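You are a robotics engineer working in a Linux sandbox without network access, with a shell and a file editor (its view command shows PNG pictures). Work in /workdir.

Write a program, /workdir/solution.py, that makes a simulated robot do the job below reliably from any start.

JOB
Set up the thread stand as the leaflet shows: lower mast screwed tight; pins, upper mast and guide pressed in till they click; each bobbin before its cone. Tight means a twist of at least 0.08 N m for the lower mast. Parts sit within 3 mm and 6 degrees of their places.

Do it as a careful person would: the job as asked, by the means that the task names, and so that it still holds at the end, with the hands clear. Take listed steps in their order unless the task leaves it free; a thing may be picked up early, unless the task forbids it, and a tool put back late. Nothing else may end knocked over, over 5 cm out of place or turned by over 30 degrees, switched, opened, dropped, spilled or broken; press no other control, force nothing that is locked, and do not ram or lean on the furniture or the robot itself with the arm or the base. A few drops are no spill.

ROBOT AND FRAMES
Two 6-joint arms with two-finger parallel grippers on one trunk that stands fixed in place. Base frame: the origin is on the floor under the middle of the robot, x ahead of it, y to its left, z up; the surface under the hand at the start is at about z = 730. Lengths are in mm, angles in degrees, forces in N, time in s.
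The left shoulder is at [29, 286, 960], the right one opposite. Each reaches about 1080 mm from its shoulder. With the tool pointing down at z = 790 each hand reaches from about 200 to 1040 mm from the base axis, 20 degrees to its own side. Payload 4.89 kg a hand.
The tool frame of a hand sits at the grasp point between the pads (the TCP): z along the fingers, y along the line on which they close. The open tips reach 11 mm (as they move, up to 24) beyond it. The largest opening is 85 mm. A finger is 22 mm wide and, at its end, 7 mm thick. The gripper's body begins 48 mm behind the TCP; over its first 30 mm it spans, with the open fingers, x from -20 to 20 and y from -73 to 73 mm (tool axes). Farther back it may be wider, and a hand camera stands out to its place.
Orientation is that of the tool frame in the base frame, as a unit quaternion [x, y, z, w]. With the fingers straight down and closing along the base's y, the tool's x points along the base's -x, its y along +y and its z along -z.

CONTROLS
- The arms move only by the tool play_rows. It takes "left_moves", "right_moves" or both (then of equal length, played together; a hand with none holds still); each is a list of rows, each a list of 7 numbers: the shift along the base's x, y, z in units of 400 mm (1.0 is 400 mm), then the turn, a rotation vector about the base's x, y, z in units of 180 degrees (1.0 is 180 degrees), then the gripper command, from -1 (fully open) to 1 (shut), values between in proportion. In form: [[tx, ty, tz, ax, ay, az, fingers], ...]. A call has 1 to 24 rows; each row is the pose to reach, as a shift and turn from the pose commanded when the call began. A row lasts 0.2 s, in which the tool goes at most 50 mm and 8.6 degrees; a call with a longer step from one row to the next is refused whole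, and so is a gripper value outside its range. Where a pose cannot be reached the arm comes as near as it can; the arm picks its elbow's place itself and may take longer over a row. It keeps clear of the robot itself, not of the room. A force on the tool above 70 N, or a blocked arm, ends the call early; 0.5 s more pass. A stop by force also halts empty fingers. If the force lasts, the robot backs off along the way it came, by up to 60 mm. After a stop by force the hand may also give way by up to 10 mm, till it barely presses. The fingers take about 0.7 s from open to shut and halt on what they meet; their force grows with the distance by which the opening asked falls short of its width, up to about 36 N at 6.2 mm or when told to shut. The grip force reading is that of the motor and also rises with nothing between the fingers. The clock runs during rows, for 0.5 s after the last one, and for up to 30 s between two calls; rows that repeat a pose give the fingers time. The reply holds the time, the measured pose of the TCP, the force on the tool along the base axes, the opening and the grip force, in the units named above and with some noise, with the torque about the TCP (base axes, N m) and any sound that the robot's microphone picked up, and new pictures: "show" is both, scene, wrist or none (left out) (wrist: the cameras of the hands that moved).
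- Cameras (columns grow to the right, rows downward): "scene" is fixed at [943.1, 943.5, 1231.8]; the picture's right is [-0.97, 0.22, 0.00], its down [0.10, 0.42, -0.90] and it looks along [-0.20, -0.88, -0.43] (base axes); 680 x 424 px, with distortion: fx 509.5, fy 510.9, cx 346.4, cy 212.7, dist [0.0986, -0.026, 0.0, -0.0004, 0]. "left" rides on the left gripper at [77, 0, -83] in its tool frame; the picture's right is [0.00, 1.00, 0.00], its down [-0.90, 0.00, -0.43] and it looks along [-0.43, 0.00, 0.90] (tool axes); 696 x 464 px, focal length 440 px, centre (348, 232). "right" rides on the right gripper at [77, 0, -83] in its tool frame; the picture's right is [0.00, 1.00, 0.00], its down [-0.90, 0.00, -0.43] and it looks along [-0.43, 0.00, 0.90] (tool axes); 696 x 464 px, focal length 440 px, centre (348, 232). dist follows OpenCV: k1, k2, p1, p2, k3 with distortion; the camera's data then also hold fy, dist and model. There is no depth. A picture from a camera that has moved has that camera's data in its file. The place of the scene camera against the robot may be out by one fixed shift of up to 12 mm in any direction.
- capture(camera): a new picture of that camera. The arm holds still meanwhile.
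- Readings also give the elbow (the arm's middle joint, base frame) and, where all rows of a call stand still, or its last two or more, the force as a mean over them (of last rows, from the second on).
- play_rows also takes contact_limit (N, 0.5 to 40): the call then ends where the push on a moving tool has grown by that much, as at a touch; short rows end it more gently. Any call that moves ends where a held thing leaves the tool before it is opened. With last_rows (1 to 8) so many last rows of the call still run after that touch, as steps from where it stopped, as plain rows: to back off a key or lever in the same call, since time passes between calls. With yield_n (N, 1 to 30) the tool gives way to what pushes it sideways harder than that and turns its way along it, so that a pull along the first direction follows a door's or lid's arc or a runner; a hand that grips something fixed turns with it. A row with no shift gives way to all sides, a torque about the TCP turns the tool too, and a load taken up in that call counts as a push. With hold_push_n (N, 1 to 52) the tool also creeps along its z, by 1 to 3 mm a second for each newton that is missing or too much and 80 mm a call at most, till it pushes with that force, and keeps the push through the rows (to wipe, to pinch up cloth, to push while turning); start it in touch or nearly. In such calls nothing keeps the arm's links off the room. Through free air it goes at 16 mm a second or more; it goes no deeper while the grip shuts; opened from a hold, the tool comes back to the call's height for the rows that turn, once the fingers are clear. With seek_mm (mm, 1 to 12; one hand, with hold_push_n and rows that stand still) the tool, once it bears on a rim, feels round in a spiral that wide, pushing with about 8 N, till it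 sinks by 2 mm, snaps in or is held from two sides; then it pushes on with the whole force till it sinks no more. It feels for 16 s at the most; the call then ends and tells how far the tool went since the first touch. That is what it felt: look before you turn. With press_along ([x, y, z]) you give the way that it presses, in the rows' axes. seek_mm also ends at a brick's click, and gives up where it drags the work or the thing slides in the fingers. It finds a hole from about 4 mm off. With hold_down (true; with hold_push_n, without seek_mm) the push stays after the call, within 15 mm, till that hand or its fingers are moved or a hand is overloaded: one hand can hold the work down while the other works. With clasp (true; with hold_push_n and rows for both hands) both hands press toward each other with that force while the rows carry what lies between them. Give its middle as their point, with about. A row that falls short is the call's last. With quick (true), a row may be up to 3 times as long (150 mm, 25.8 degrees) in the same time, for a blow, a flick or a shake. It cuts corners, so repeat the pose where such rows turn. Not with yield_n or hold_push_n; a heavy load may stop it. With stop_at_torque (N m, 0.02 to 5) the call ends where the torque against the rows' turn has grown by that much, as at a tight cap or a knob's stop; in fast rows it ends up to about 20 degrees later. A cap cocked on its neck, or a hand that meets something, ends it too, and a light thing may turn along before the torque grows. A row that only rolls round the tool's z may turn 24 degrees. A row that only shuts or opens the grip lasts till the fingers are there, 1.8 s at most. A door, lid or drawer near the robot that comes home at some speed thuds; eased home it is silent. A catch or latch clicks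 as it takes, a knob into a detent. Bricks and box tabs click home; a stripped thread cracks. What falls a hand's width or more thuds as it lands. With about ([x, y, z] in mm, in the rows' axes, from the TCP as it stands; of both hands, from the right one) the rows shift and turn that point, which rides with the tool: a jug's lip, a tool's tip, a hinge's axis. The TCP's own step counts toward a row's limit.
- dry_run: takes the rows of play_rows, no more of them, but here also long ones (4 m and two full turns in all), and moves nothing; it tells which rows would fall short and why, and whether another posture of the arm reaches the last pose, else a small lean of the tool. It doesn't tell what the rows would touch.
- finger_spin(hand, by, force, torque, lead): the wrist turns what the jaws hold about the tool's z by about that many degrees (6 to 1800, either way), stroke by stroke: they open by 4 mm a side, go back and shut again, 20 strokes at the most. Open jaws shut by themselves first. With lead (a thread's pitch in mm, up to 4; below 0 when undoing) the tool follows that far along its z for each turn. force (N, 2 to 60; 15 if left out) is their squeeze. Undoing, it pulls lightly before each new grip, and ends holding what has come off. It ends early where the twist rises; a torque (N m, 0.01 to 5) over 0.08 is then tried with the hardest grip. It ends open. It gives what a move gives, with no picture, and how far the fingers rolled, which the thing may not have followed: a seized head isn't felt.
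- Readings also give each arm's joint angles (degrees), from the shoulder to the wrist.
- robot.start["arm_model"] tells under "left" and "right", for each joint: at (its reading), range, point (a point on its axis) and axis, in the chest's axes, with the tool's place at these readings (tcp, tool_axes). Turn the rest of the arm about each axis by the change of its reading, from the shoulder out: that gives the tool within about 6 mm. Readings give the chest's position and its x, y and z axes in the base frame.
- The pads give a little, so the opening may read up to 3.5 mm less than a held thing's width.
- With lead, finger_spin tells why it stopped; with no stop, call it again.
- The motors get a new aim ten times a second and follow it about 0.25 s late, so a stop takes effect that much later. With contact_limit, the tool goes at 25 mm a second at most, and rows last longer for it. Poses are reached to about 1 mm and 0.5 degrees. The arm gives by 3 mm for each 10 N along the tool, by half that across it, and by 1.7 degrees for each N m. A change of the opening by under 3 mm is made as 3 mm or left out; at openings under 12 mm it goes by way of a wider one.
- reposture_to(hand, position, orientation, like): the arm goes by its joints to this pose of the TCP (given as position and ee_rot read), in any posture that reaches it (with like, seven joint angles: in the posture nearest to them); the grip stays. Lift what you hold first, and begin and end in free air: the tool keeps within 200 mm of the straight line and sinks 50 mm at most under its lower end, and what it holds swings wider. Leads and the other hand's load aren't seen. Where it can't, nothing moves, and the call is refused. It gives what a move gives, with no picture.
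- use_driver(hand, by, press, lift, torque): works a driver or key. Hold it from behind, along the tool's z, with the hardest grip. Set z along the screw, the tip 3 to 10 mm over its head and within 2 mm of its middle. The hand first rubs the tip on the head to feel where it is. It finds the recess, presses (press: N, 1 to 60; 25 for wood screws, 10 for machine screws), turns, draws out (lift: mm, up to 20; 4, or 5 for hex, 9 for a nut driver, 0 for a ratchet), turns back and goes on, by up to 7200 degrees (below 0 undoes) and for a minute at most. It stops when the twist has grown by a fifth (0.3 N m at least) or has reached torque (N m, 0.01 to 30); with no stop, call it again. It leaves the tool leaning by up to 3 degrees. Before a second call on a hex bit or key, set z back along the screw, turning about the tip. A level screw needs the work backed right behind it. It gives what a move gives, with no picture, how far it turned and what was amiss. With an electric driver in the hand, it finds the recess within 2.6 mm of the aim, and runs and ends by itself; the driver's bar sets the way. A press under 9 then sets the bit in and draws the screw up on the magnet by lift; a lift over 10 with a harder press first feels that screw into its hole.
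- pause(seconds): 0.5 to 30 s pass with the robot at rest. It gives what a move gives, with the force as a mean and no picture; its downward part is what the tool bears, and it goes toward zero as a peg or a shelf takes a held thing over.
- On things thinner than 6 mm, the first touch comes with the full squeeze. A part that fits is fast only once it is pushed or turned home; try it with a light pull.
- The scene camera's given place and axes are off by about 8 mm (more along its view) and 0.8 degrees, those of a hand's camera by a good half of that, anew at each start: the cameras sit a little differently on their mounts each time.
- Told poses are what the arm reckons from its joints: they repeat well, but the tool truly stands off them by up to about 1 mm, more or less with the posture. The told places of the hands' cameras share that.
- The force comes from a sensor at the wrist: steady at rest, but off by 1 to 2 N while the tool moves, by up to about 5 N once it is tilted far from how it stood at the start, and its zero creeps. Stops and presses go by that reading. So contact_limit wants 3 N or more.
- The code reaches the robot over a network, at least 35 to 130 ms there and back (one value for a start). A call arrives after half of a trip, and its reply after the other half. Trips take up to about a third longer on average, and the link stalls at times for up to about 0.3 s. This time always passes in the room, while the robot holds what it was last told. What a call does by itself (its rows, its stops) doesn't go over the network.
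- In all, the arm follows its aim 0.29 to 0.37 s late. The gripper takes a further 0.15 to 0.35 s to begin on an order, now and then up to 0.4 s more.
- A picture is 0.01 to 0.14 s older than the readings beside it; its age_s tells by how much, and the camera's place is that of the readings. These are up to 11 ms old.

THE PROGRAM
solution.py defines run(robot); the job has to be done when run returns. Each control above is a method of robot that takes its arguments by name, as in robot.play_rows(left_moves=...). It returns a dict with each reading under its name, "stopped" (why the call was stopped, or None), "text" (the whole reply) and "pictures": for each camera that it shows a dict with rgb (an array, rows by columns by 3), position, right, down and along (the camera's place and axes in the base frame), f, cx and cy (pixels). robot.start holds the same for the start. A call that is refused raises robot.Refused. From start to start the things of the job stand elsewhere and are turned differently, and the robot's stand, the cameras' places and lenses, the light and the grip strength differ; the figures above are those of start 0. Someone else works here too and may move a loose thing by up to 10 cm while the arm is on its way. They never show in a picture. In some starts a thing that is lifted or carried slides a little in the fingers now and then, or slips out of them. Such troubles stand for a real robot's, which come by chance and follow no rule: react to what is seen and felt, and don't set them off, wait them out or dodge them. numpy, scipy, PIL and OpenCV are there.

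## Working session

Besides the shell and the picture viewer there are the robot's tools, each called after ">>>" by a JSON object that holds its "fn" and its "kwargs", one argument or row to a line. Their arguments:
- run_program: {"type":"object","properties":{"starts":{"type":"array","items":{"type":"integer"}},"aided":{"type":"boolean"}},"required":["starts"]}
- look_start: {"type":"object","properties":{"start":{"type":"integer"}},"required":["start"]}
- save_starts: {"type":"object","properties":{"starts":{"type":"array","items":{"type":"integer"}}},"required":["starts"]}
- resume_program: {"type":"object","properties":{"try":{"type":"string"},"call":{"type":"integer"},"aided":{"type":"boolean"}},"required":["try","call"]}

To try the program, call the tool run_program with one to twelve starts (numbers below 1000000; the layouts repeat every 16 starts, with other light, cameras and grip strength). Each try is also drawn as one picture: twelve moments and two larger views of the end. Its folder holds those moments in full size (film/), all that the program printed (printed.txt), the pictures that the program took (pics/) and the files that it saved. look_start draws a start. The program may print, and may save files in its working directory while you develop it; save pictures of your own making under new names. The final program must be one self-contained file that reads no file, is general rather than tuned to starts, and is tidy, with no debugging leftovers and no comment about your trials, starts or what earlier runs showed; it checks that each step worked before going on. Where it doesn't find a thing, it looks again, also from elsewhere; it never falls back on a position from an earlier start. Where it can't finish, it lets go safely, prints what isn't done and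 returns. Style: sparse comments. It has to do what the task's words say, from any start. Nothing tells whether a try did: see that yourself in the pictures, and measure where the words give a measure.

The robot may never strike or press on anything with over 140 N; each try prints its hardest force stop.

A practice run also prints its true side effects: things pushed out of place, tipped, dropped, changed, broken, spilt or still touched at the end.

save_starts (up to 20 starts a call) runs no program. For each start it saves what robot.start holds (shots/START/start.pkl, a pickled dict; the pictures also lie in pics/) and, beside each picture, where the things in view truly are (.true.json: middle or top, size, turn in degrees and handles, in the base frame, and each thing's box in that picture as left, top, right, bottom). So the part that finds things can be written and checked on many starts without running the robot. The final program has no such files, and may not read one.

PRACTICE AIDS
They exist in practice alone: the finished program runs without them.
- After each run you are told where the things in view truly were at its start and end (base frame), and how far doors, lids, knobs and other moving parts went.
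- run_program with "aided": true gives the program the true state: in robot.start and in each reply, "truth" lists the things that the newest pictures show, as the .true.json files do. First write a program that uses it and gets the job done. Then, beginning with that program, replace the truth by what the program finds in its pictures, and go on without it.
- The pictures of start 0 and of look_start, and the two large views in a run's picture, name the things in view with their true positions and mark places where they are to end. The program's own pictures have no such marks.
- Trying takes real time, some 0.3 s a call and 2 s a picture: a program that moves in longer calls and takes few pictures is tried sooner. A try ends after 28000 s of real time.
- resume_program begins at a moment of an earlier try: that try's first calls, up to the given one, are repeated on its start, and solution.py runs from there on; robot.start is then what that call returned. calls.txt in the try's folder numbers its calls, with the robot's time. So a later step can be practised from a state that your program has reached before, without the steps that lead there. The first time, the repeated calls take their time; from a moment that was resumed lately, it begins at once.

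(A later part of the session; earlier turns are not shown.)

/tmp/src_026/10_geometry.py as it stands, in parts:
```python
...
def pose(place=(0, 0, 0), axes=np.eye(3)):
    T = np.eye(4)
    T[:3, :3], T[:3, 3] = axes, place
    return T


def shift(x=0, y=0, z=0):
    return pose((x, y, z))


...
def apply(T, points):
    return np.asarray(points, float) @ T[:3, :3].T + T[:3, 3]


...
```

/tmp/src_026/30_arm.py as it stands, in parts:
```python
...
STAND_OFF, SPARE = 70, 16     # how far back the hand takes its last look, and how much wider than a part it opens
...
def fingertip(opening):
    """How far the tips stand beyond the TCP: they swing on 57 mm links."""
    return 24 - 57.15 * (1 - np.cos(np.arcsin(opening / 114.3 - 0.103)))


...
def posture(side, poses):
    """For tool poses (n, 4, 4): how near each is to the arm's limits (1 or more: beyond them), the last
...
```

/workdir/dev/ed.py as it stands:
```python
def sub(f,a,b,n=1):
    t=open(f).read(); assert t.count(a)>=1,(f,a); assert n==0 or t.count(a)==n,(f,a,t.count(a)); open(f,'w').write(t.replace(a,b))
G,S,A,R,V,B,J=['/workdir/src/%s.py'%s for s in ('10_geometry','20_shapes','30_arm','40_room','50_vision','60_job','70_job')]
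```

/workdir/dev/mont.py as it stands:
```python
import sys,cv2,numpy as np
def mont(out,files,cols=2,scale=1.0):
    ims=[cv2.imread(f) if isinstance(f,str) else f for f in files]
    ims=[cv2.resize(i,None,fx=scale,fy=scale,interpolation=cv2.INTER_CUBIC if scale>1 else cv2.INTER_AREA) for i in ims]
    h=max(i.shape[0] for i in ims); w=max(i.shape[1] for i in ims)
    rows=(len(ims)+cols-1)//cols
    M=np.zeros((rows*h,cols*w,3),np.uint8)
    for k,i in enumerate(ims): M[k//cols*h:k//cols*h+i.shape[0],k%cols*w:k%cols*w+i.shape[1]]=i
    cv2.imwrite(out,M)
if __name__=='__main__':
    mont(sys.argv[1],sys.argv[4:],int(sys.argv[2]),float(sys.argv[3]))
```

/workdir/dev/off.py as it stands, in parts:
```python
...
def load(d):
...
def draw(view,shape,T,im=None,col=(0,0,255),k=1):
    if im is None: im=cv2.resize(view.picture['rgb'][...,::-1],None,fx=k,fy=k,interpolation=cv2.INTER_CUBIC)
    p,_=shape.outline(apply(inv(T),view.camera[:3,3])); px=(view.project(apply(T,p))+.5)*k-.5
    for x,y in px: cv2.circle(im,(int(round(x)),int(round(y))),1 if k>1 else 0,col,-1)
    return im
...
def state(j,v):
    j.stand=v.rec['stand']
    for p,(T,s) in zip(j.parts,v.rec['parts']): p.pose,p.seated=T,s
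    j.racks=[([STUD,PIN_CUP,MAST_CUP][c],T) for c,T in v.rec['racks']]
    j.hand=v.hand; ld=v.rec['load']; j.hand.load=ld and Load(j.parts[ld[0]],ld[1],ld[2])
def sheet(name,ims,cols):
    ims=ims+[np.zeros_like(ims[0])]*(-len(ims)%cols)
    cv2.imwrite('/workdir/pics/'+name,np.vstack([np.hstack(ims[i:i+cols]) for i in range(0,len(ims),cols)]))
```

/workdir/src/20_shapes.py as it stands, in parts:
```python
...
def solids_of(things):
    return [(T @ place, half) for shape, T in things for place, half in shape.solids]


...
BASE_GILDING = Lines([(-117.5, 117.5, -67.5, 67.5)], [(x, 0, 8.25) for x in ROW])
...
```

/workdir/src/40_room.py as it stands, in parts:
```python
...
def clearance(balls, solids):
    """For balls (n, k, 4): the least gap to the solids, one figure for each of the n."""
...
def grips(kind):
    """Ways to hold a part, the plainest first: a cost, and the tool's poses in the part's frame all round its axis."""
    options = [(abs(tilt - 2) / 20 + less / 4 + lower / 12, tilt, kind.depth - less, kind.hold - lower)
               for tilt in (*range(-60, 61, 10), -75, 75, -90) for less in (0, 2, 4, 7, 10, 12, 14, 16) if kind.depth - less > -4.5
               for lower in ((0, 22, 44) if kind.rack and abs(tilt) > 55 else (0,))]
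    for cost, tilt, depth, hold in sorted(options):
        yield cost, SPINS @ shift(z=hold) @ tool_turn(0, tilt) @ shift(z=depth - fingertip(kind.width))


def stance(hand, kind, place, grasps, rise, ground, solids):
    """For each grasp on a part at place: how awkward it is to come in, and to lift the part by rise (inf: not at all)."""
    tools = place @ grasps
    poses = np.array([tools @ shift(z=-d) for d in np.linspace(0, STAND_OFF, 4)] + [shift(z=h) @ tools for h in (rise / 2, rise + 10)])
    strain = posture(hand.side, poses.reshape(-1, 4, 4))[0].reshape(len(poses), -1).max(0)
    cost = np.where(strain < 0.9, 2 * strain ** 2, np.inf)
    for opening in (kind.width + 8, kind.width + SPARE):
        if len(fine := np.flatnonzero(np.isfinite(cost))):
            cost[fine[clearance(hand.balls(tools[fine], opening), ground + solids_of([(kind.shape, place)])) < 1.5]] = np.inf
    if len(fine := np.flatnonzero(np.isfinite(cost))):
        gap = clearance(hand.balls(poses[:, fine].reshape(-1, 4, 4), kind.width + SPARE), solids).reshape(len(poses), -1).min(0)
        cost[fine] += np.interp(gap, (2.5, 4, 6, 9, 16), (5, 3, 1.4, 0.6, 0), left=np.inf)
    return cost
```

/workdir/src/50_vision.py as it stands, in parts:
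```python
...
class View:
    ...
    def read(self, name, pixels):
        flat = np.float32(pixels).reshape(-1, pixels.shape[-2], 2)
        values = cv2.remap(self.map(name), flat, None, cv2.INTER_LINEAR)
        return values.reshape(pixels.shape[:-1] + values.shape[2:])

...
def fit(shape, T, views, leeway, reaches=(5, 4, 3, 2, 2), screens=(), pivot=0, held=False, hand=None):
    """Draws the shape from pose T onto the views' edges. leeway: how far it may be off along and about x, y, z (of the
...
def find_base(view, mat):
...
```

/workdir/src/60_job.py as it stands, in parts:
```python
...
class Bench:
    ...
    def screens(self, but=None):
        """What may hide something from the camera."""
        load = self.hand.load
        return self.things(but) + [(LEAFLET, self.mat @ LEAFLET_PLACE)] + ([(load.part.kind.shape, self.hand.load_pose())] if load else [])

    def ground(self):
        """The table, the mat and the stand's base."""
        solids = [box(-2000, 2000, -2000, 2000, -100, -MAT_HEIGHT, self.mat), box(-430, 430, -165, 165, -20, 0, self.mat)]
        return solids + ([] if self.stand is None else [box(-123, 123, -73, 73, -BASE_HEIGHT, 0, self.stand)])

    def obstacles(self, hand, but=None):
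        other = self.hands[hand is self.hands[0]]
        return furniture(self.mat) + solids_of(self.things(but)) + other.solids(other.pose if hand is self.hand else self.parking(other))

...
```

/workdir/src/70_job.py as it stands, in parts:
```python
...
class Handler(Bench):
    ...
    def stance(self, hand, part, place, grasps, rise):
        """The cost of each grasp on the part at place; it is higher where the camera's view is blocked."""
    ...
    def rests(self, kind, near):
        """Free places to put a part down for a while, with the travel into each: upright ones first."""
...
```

```bash
cd /workdir && cat > /tmp/e.py <<'E'
exec(open('/workdir/dev/ed.py').read())
sub(R,'''               for tilt in (*range(-60, 61, 10), -75, 75, -90) for less in (0, 2, 4, 7, 10, 12, 14, 16) if kind.depth - less > -4.5
''','''               for tilt in (*range(-60, 61, 10), -75, 75, -90) for less in (0, 2, 4, 7, 10, 12, 14)
               if kind.depth - less > (-4.5 if kind.rack or abs(tilt) < 45 else 1.5)
''')
sub(R,'''    for opening in (kind.width + 8, kind.width + SPARE):
        if len(fine := np.flatnonzero(np.isfinite(cost))):
            cost[fine[clearance(hand.balls(tools[fine], opening), ground + solids_of([(kind.shape, place)])) < 1.5]] = np.inf
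''','''    for opening, margin in ((kind.width + 8, -1.5), (kind.width + SPARE, 1.5)):
        if len(fine := np.flatnonzero(np.isfinite(cost))):
            balls = hand.balls(tools[fine], opening)
            cost[fine[(clearance(balls, ground) < 1.5) | (clearance(balls, solids_of([(kind.shape, place)])) < margin)]] = np.inf
''')
E
python3 /tmp/e.py; cat > /tmp/a.py <<'E'
exec(open('/workdir/dev/off.py').read())
j,V,r=load('runs/027_start93'); v=V[84]; state(j,v); p=j.parts[7]; p.pose=V[85].rec['parts'][7][0]; h=j.hands[1]; j.hand=h
print(apply(inv(j.mat),p.pose[:3,3]),p.pose[:3,2])
rest,tr=next(j.rests(p.kind,(p.pose[:3,3]+j.stand[:3,3])/2)); print(apply(inv(j.mat),rest[:3,3]))
for cost,g in grips(p.kind):
    t=j.stance(h,p,p.pose,g,25)
    if np.isfinite(t.min()):
        u=j.stance(h,p,rest,g,0)
        print('%.1f tilt %.0f tip %.1f take %.1f put %.1f'%(cost,np.degrees(np.arcsin(-g[0][2,0])),(g[0]@[0,0,fingertip(p.kind.width),1])[2],t.min(),u.min()))
E
python3 /tmp/a.py
```

```text
[340.12 183.03  20.14] [ 0.66 -0.74 -0.12]
[240.  55.   0.]
3.6 tilt 75 tip 66.9 take 0.0 put inf
3.9 tilt -75 tip 66.9 take 0.0 put inf
4.2 tilt 75 tip 67.4 take 0.0 put inf
4.3 tilt -75 tip 67.4 take 0.0 put inf
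4.6 tilt -90 tip 70.0 take 0.0 put inf
4.7 tilt 75 tip 67.9 take 0.0 put inf
4.8 tilt -75 tip 67.9 take 0.0 put inf
5.1 tilt -90 tip 70.0 take 0.0 put inf
5.4 tilt 75 tip 68.7 take 0.0 put inf
5.6 tilt -90 tip 70.0 take 0.0 put inf
5.6 tilt -75 tip 68.7 take 0.0 put inf
6.2 tilt 75 tip 69.5 take 0.0 put inf
6.3 tilt -90 tip 70.0 take 0.0 put inf
6.3 tilt -75 tip 69.5 take 0.0 put inf
7.1 tilt -90 tip 70.0 take 0.0 put inf
```

```bash
cd /workdir && cat > /tmp/a.py <<'E'
exec(open('/workdir/dev/off.py').read())
j,V,r=load('runs/027_start93'); v=V[84]; state(j,v); p=j.parts[7]; p.pose=V[85].rec['parts'][7][0]; h=j.hands[1]; j.hand=h; kind=p.kind
for rest,tr in j.rests(p.kind,(p.pose[:3,3]+j.stand[:3,3])/2):
  print(apply(inv(j.mat),rest[:3,3]),rest[:3,3],rest[2,2])
  for cost,g in list(grips(p.kind)):
    tilt=round(np.degrees(np.arcsin(-g[0][2,0])))
    if abs(tilt)==75 and cost<4 or abs(tilt)==60 and cost<3.2:
        tools=rest@g
        poses=np.array([tools@shift(z=-d) for d in np.linspace(0,STAND_OFF,4)]+[shift(z=10)@tools])
        strain=posture(h.side,poses.reshape(-1,4,4))[0].reshape(len(poses),-1).max(0)
        b=h.balls(tools,kind.width+SPARE)
        gr=clearance(b,j.ground()); so=clearance(h.balls(poses.reshape(-1,4,4),kind.width+SPARE),j.obstacles(h,p)).reshape(len(poses),-1).min(0); me=clearance(b,solids_of([(kind.shape,rest)]))
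        ok=strain<.9
        print('  ',tilt,'strain',strain[ok].round(1),'ground',gr[ok].round(),'solids',so[ok].round(),'self',me[0].round(1),'take',j.stance(h,p,p.pose,g,25).min().round(1))
E
python3 /tmp/a.py | head -32
```

```text
[240.  55.   0.] [ 610.61 -173.05  738.69] 1.0000000000000002
   60 strain [0.6 0.2 0.2 0.6 0.7 0.7 0.4 0.  0.  0.  0.1 0.2 0.6 0.7 0.6 0.4 0.  0.4 0.7] ground [13. 13. 20. 29. 29. 29. 29. 29. 29. 29. 29. 29. 29. 29. 29. 29. 33. 35. 33.] solids [ -2. -11.  23.  28.  51.  45.  28.  19.  26.  10. -10.  -6. -12. -12. -14.  -8.  -3. -37. -64.] self 6.9 take inf
   -60 strain [0.2 0.6 0.7 0.6 0.4 0.  0.  0.  0.6 0.6 0.  0.2 0.6 0.7 0.7 0.4 0.4 0.7] ground [60. 60. 60. 60. 60. 60. 60. 60. 60. 60. 60. 60. 60. 60. 60. 60. 60. 60.] solids [ -6. -12. -12. -14.  -8.  -3. -37. -64. -65.  -2.  -6.  23.  28.  60.  60.  60.  60. -10.] self 6.9 take inf
   75 strain [0.8 0.6 0.9 0.1 0.  0.1 0.2 0.7 0.7 0.7] ground [-11.  -5.  -5. -11. -13.  -5.  -5.  -5.  -5.  -2.] solids [-32.  -5.   0. -14.   7.  11. -11. -11. -14. -13.] self 7.0 take 0.0
   -75 strain [0.7 0.7 0.2 0.  0.6 0.7 0.6 0.9 0.8] ground [  1.  60.  60.  60.  60.  28.  35.  -4. -11.] solids [-11. -14.  -1. -24. -56. -32.  -5.   0. -14.] self 7.0 take 0.0
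[240.   0.   0.] [ 571.54 -134.33  738.69] 1.0000000000000002
   60 strain [0.7 0.3 0.1 0.5 0.7 0.7 0.5 0.  0.  0.1 0.2 0.2 0.6 0.7 0.7 0.5 0.1 0.3 0.6] ground [13. 13. 20. 29. 29. 29. 29. 29. 29. 29. 29. 29. 29. 29. 29. 29. 29. 29. 29.] solids [-11.   7.  23.  48.  28.  25.  26.  17.  14.  30.  44.  24.   4.   4. -17.  -7.   2. -37. -42.] self 6.9 take inf
   -60 strain [0.2 0.6 0.7 0.7 0.5 0.1 0.  0.  0.2 0.6 0.9 0.8 0.5 0.  0.1 0.5 0.7 0.7 0.5 0.1 0.8 0.9] ground [60. 60. 60. 60. 60. 60. 60. 60. 60. 60. 60. 60. 60. 60. 60. 60. 60. 60. 60. 60. 60. 60.] solids [ 24.   4.   4. -15.  -7.   2. -37. -42. -17.   7.  25.  -8.  -9.   7.  23.  60.  60.  60.  60.  60.  60.  44.] self 6.9 take inf
   75 strain [0.9 0.6 0.8 0.4 0.  0.1 0.3 0.6 0.8 0.6 0.9] ground [-11.  -5.  -5.  -9.  -9.  -5.  -5.  -5.  -5.  -5.  -5.] solids [-27.  18.  13. -10. -16.  15.  44.  24. -20. -15. -32.] self 7.0 take 0.0
   -75 strain [0.6 0.8 0.4 0.  0.2 0.8 0.7 0.4 0.8 0.6] ground [-1. 60. 60. 60. 60. 60. 28. 35. 58. -9.] solids [ 24. -20. -11. -32. -62. -63. -27.  18.  52. -10.] self 7.0 take 0.0
[240. -55.   0.] [532.48 -95.61 738.69] 1.0000000000000002
   60 strain [0.8 0.4 0.  0.4 0.6 0.7 0.6 0.2 0.  0.1 0.3 0.3 0.5 0.7 0.7 0.5 0.2 0.2 0.5 0.8] ground [13. 22. 29. 29. 33. 35. 33. 29. 29. 29. 29. 29. 29. 29. 29. 29. 29. 29. 29. 29.] solids [  6.  34.  32.  42.  46.  46.  42.  29.  25.  33.  36.  60.  60.  29.  21. -22.  19.  -2.   6.  23.] self 6.9 take inf
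   -60 strain [0.4 0.5 0.7 0.7 0.5 0.2 0.  0.  0.  0.3 0.6 0.8 0.7 0.5 0.  0.  0.4 0.6 0.7 0.6 0.2 0.6] ground [60. 60. 60. 60. 60. 60. 60. 60. 60. 60. 60. 60. 60. 60. 60. 60. 60. 60. 60. 60. 60. 60.] solids [ 60.  60.  29.  22.  -4.  21.  -2.   6.  23.  16.  12. -12.  -4.   6.  34.  60.  60.  60.  60.  60.  56.  42.] self 6.9 take inf
   75 strain [0.7 0.7 0.7 0.  0.1 0.4 0.4 0.5 0.8] ground [-5. -5. -7. -5. -5. -5. -5. -5. -5.] solids [ -4.  15. -24. -25. -13.  15.  32.  -5. -32.] self 7.0 take 0.0
   -75 strain [0.8 0.5 0.  0.  0.5 0.7 0.2 0.7 0.7] ground [-2. 60. 60. 60. 51. 30. 60. 60. -7.] solids [ 37.  -0. -32. -57. -53. -10.  60.  60. -24.] self 7.0 take 0.0
[360.   0.   0.] [ 487.07 -219.56  738.69] 1.0000000000000002
   60 strain [0.9 0.6 0.2 0.2 0.5 0.7 0.7 0.5 0.3 0.6 0.7 0.7 0.5 0.1 0.3 0.6 0.8] ground [29. 29. 29. 29. 29. 29. 29. 29. 29. 35. 57. 47. 35. 29. 29. 29. 29.] solids [ 12.  17.  55.  34.  21.  24.  28.  29.  21.  14.  14.  60.  20.  -1. -11.  -9. -15.] self 6.9 take inf
   -60 strain [0.7 0.7 0.5 0.1 0.  0.  0.  0.  0.  0.  0.  0.  0.  0.  0.2 0.5 0.7 0.7 0.5 0.3] ground [60. 60. 60. 60. 60. 60. 60. 60. 60. 60. 60. 60. 60. 60. 60. 60. 60. 60. 60. 60.] solids [ 14.  60.  20.  -1. -11.  -9. -15. -18.  -7.  -5.  14.  12.  17.  60.  60.  60.  60.  60.  41.  21.] self 6.9 take inf
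   75 strain [0.8 0.6 0.9 0.4 0.6 0.8 0.6 0.8] ground [-5. -5. -5. -5. -5.  3. -5. -5.] solids [ 29.   5.  -4. -53. -58.  21.  -0. -12.] self 7.0 take 0.0
   -75 strain [0.8 0.4 0.  0.  0.  0.  0.  0.  0.1 0.  0.  0.  0.5 0.9 0.8] ground [60. 60. 60. 60. 60. 60. 60. 60. 60. 60. 60. 60. 60. 60. -2.] solids [ 21.  -0. -12. -19. -17. -58. -34. -17.  15. -29. -10.  51.  28.  21. -53.] self 7.0 take 0.0
[-180.  -55.    0.] [828.13 202.7  738.7 ] 1.0000000000000002
   60 strain [0.8 0.4 0.  0.  0.  0.  0.2 0.6] ground [29. 29. 23. 13. 13. 13. 14. 14.] solids [ -1. -15. -42. -18. -22. -50. -20. -16.] self 6.9 take inf
   -60 strain [0.5 0.2 0.6 0.8 0.4] ground [60. 60. 60. 60. 60.] solids [-50. -20. -16.  -1. -15.] self 6.9 take inf
   75 strain [0.7 0.2 0.  0.  0.1 0.6] ground [-27. -29. -29. -29. -27. -22.] solids [-23. -58. -28. -37. -47. -55.] self 7.0 take 0.0
   -75 strain [0.9 0.6 0.8] ground [-27. -22. -27.] solids [-47. -55. -23.] self 7.0 take 0.0
[-240.  -55.    0.] [870.37 245.31 738.7 ] 1.0000000000000002
   60 strain [0.8 0.6 0.5 0.7] ground [23. 13. 13. 13.] solids [-34. -34. -35. -34.] self 6.9 take inf
   -60 strain [0.7] ground [60.] solids [-34.] self 6.9 take inf
   75 strain [0.7 0.7 0.9] ground [-29. -29. -27.] solids [-42. -39. -37.] self 7.0 take 0.0
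   -75 strain [] ground [] solids [] self 7.0 take 0.0
[198.2   13.58  28.84] [ 610.61 -114.2   767.53] -0.12186934340514732
   60 strain [0.  0.  0.  0.  0.  0.3 0.8 0.  0.  0.  0.  0.  0.  0.  0.  0.2 0.2] ground [-62. -95. -82. -92. -72. -66. -30. -19. -13. -10.  -2.   6.  -2. -10. -13. -19. -80.] solids [ 10.   6.   7.  10.  19.  17. -73. -50. -37.  -4.  -3. -13. -30. -15.  -3.   6.  11.] self 6.9 take inf
```

```bash
cd /workdir && cat > /tmp/a.py <<'E'
exec(open('/workdir/dev/off.py').read())
j,V,r=load('runs/027_start83'); ims=[]
for i in (85,86,88,90):
    v=V[i]; state(j,v); T,s=find_base(v,j.mat); j.hand.pose=v.tool
    print(i,round(s,2),(T[:3,3]-j.stand[:3,3]).round(1),fit(BASE_GILDING,j.stand,[v],(1.5,1.5,.3,.02,.02,.3),(8,6,4,3,2),j.screens())[1])
    ims.append(draw(v,BASE_GILDING,j.stand))
sheet('a.png',ims,2)
E
python3 /tmp/a.py; python3 dev/sum.py runs/027_start8* | cut -c1-330
```

```text
85 0.25 [ 122.3 -221.6    3. ] 0
86 0.36 [ 0.6 -0.6 -0.6] 0.8181508495059703
88 0.39 [ 0.7 -0.6 -0.5] 0.8828010969733452
90 0.42 [ 0.4 -0.4 -0.8] 0.8690886227165896
== runs/027_start81
  close .61 .67 .76 .8 .. .84;  hand .57 .59 .68 .74 .. .8;  stand .87 .89 .92 .94 .. .96;  lean .74 .78 .81 .82 .. .83;  seat .66 .71 .72 .73 .. .79;
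  leans 1.3 1.7 2.2 1.1 2.6 2.2 .8 1.6 .8 1.5  seats .8 2.9 2.3 3 1.4 .6 1.1 1 .4 .5 .5 .4 .9 .6 .8 1.3 1.4 1.7
  sunk 7.8 | 6.0 | 1.5 6.3 | 1.5 5.9 | 7.9 | 8.5 | 7.6 | 8.2 | 8.4 | 8.2 | 7.8 | 7.4 | 7.5 | -0.4 0.3 0.1 -1.6 8.3 | -0.2 0.4 8.0 | 1.4 0.8 1.0 2.1 0.1 0.4 1.0 0.2 1.0 0.3 0.5 7.7 | 2.3 2.4 2.3 2.1 1.2 7.9 | 8.6
  left 3.8 6 -.3 5.7 -.5 6.1 -.4 1.1 .8 .8 1.2 .5 -.1 1 .9 .4 1.6 1.4 -.2 11.1 -.7 3.3 -1.7
  tilt l0 l0 l0 l0 l30 l20 l20 l30 l0 l10 l0 l0 l0 l40 l10 l10 l0 l0 l0  grip ['29', '42', '43'] t ['972']
    calib left 14 0.94 [424.1 554.6 754.2] -90.01
      spot cream cone 0.71 [ -43. -156.   59.] 0
    cone holder: the fingers didn't close on it
     [v36 c131] [v37 c133] [v38 c135]  spot cone holder 0.85 [-345.  -80.   17.] 0
    [v89 c390] hand 0.57 0.68 [ 0.2  0.4 -0.2] -3.2 SLID
    real 1291 s, cpu 170 s
== runs/027_start83
  close .72 .79 .8 .8 .. .85;  hand .65 .67 .75 .75 .. .82;  stand 0 0 0 .87 .. .97;  lean .7 .77 .78 .79 .. .81;  seat .71 .73 .73 .73 .. .8;
  leans 1.1 1.5 .8 3.4 .4 .6 2 .7 .8 1.5  seats .2 .4 1.5 .6 1.9 .6 .1 .9 .4 1.3 .7 1.4 1 0 .1 .1 1.6 1.3
  sunk 7.5 | 4.7 | 5.7 | 5.7 | 8.2 | 8.0 | 8.6 | 7.9 | 7.6 | 7.4 | 7.5 | 8.0 | 8.4 | 7.8 | 1.6 7.7 | 7.5 | 7.8 | 7.5
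  left 4.3 7.3 -.4 6.3 -.4 6.3 -.1 .1 .5 .7 .1 .3 .3 -.1 .2 -0 .1 .4 .1 11.2 -.5 4.1 -.4
  tilt l10 l30 l30 l40 l30 l30 l30 l10 l10 l10 l0 l0 l10 l20 l10 l10 l10 l10  grip ['37', '38'] t ['843']
    calib left 14 0.92 [747.4  92.1 754.1] -134.0
      spot cream bobbin 0.71 [125.  88.   5.] 0
     [v84 c319] [v85 c322] hand 0.83 0.83 [ 0.1  0.4 -0.1] 0.1   stand 0.00 [0. 0. 0.] [v86 c324]guide: the stand is not where it was
     [v87 c327] hand 0.83 0.83 [-0.   0.   0.1] 0.0   stand 0.00 [0. 0. 0.] [v88 c329]guide: the stand is not where it was
    real 1054 s, cpu 105 s
== runs/027_start84
  close .6 .74 .75 .76 .. .79;  hand .68 .69 .7 .7 .. .74;  stand .92 .93 .95 .95 .. .97;  lean .66 .73 .74 .75 .. .79;  seat .7 .7 .71 .72 .. .76;
  leans .7 .5 2.7 .4 1.7 1.9 .7 2 1.3 1.4  seats .9 1.9 1.1 2.7 .7 .9 .5 .9 1 .1 2 .3 .3 .2 .1 .3 .7 1.3
  sunk 7.9 | 5.6 | 6.3 | 5.6 | 7.9 | 8.2 | 8.2 | 8.2 | 7.7 | 7.8 | 7.8 | 8.5 | 8.2 | 8.1 | 7.8 | 1.6 1.5 7.9 | 8.3 | 8.7
  left 3.9 6.4 -3.2 5.7 -4.4 6.4 -2.6 1 .5 .9 .8 1.2 .2 1.5 .3 .7 .5 .1 -.4 10.7 -4.7 3.2 -2.7
  tilt l0 l0 l0 l0 l30 l30 l30 l0 l0 l0 l0 l0 l-30 l10 l10 l0 l0 l-10  grip ['28', '29'] t ['923']
    calib left 14 0.96 [374.4 600.5 754.5] -90.0
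      spot cream cone 0.71 [-335.    5.   60.] 0
      spot cream bobbin 0.7 [128.  75.   6.] 0
      spot pin 0.7 [-304.  113.   70.] 0
      spot upper mast 0.69 [331.  98.  61.] 0
     [v14 c32] [v15 c34] [v16 c36] [v17 c38] [v18 c40] [v19 c42] [v20 c44] [v21 c46]  spot red cone 0.86 [284. 253.  51.] 0
     [v31 c89] [v32 c91] [v33 c93]  spot red bobbin 0.78 [ 82. 142.   6.] 0
    real 1151 s, cpu 151 s
== runs/027_start86
  close .65 .66 .72 .75 .. .84;  hand .74 .76 .77 .77 .. .82;  stand .81 .87 .89 .92 .. .96;  lean .66 .7 .73 .77 .. .8;  seat .69 .72 .72 .73 .. .82;
  leans 1.5 1 2 .5 3 2.7 .4 2.2 2.2 .8  seats .7 2.6 1.4 2.5 1.1 .6 .6 .7 .9 .7 1.1 1.1 .9 .4 .3 .7 .5 .9
  sunk 8.2 | 5.8 | 6.4 | 5.8 | 7.5 | 7.4 | 8.3 | 8.2 | 7.2 | 7.7 | 7.8 | 8.1 | 7.8 | 1.3 2.1 7.7 | 7.8 | 2.4 1.2 1.7 7.3 | 7.4 | 8.7
  left 4.2 6.2 -2.8 5.6 -3.8 6.2 -2.7 1.1 .8 .4 1 .9 .6 .7 -.3 -.4 .3 -.1 -.8 11.6 -2.5 3.3 -2.7
  tilt l0 l0 l0 l0 l30 l20 l30 l0 l0 l0 l0 l0 l0 l-10 l10 l10 l0 l0 l0  grip ['25', '30', '31'] t ['880']
    calib left 14 0.86 [424.4 548.5 755.2] -89.98
      spot guide 0.71 [307. -56.   6.] 0
      spot pin 0.71 [-253.  113.   70.] 0
      spot cream cone 0.71 [-382.  -10.   59.] 0
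      spot pin 0.7 [-307.  113.   70.] 0
     [v43 c158] [v44 c160] [v45 c162]  spot cap 0.81 [298. 153.  11.] 0
      spot red bobbin 0.71 [124. 126.   6.] 0
    cap: the fingers didn't close on it
     [v59 c223] [v60 c225] [v61 c227]  spot cap 0.84 [236. 105.  11.] 0
    real 1225 s, cpu 168 s
== runs/027_start87
  close .6 .67 .81 .81 .. .87;  hand .78 .78 .79 .81 .. .86;  stand .96 .96 .96 .96 .. .98;  lean .78 .8 .8 .87 .. .89;  seat .8 .8 .82 .83 .. .87;
  leans 1.5 2.4 2.2 .4 .6 1.1 .6 .4 1 .5  seats .5 2.8 2.9 2.6 .9 .8 .9 .5 .8 1 .8 1.2 1.4 .5 .1 0 .5 .8
  sunk 7.7 | 0.3 0.5 0.9 -0.5 5.9 | 5.7 | 5.6 | 7.6 | 8.0 | 8.2 | 7.8 | 8.2 | 7.8 | 8.0 | 8.1 | 7.0 | 8.1 | 8.1 | 8.3 | 7.8 | 2.4 3.1 7.4
  left 3.7 6.1 -3.8 6.3 -3 6.4 -2.7 1 .9 .7 1.1 .4 .6 .5 .5 .8 .6 .3 0 11.2 -5.3 4.6 -1.8
  tilt l0 l0 l0 l0 l30 l20 l30 l10 l0 l0 l0 l0 l10 l10 l10 l0 l0 l0  grip ['29', '30'] t ['835']
    calib left 14 0.96 [424.9 550.5 754.8] -89.97
    real 971 s, cpu 105 s
```

View /workdir/pics/a.png

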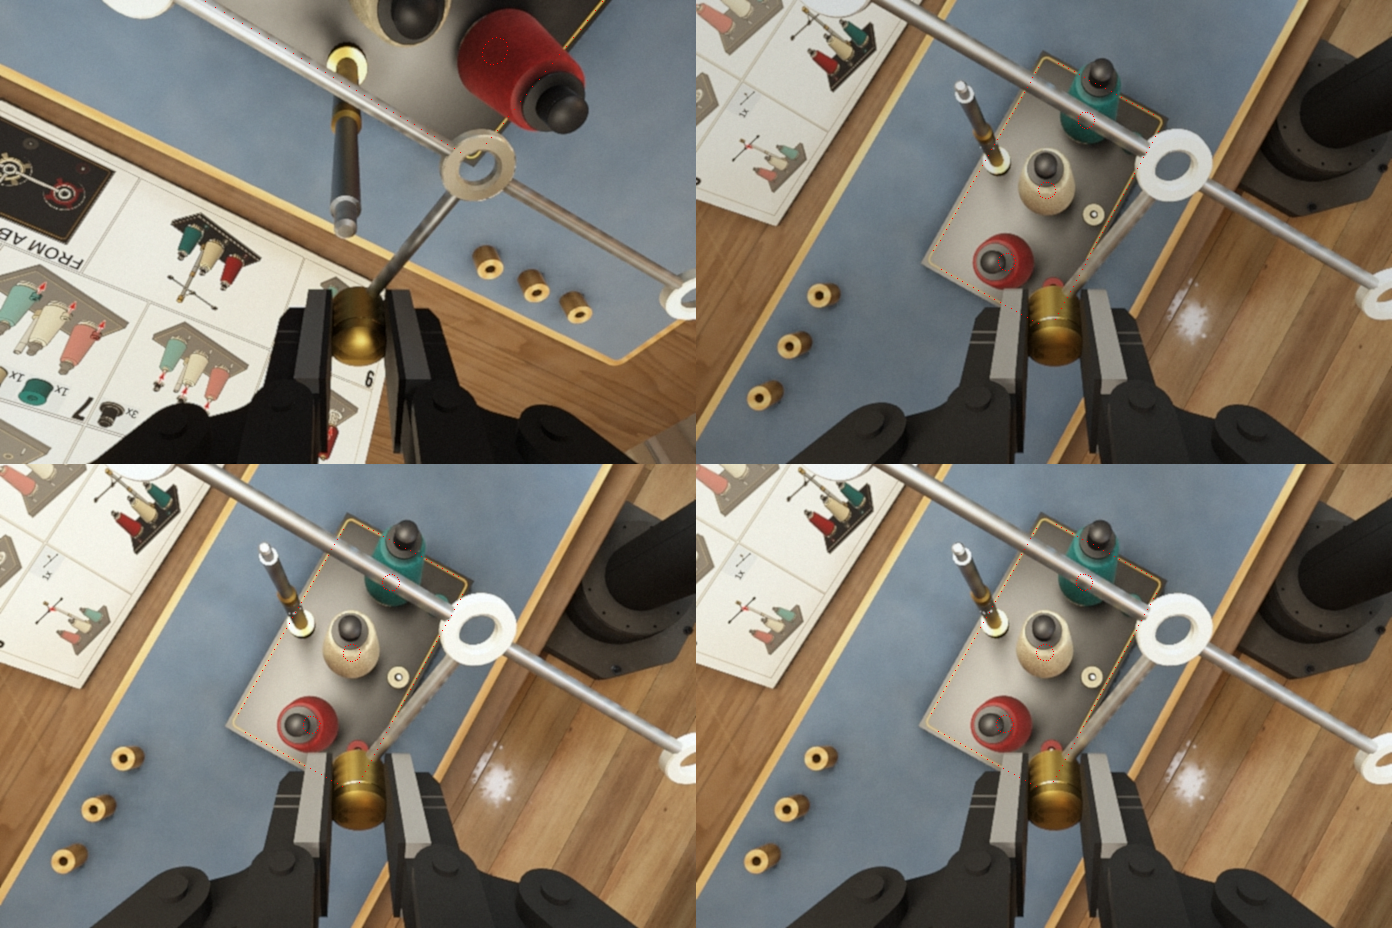

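```bash
cd /workdir; wc -l src/*.py; ls runs | tail -20
```

```text
   74 src/10_geometry.py
  214 src/20_shapes.py
  194 src/30_arm.py
  107 src/40_room.py
  252 src/50_vision.py
  284 src/60_job.py
  410 src/70_job.py
 1535 total
024_start31
025_start0
026_start64
026_start65
026_start66
026_start67
026_start68
026_start69
026_start70
026_start72
026_start73
026_start74
026_start76
026_start77
027_start81
027_start83
027_start84
027_start86
027_start87
027_start93
```

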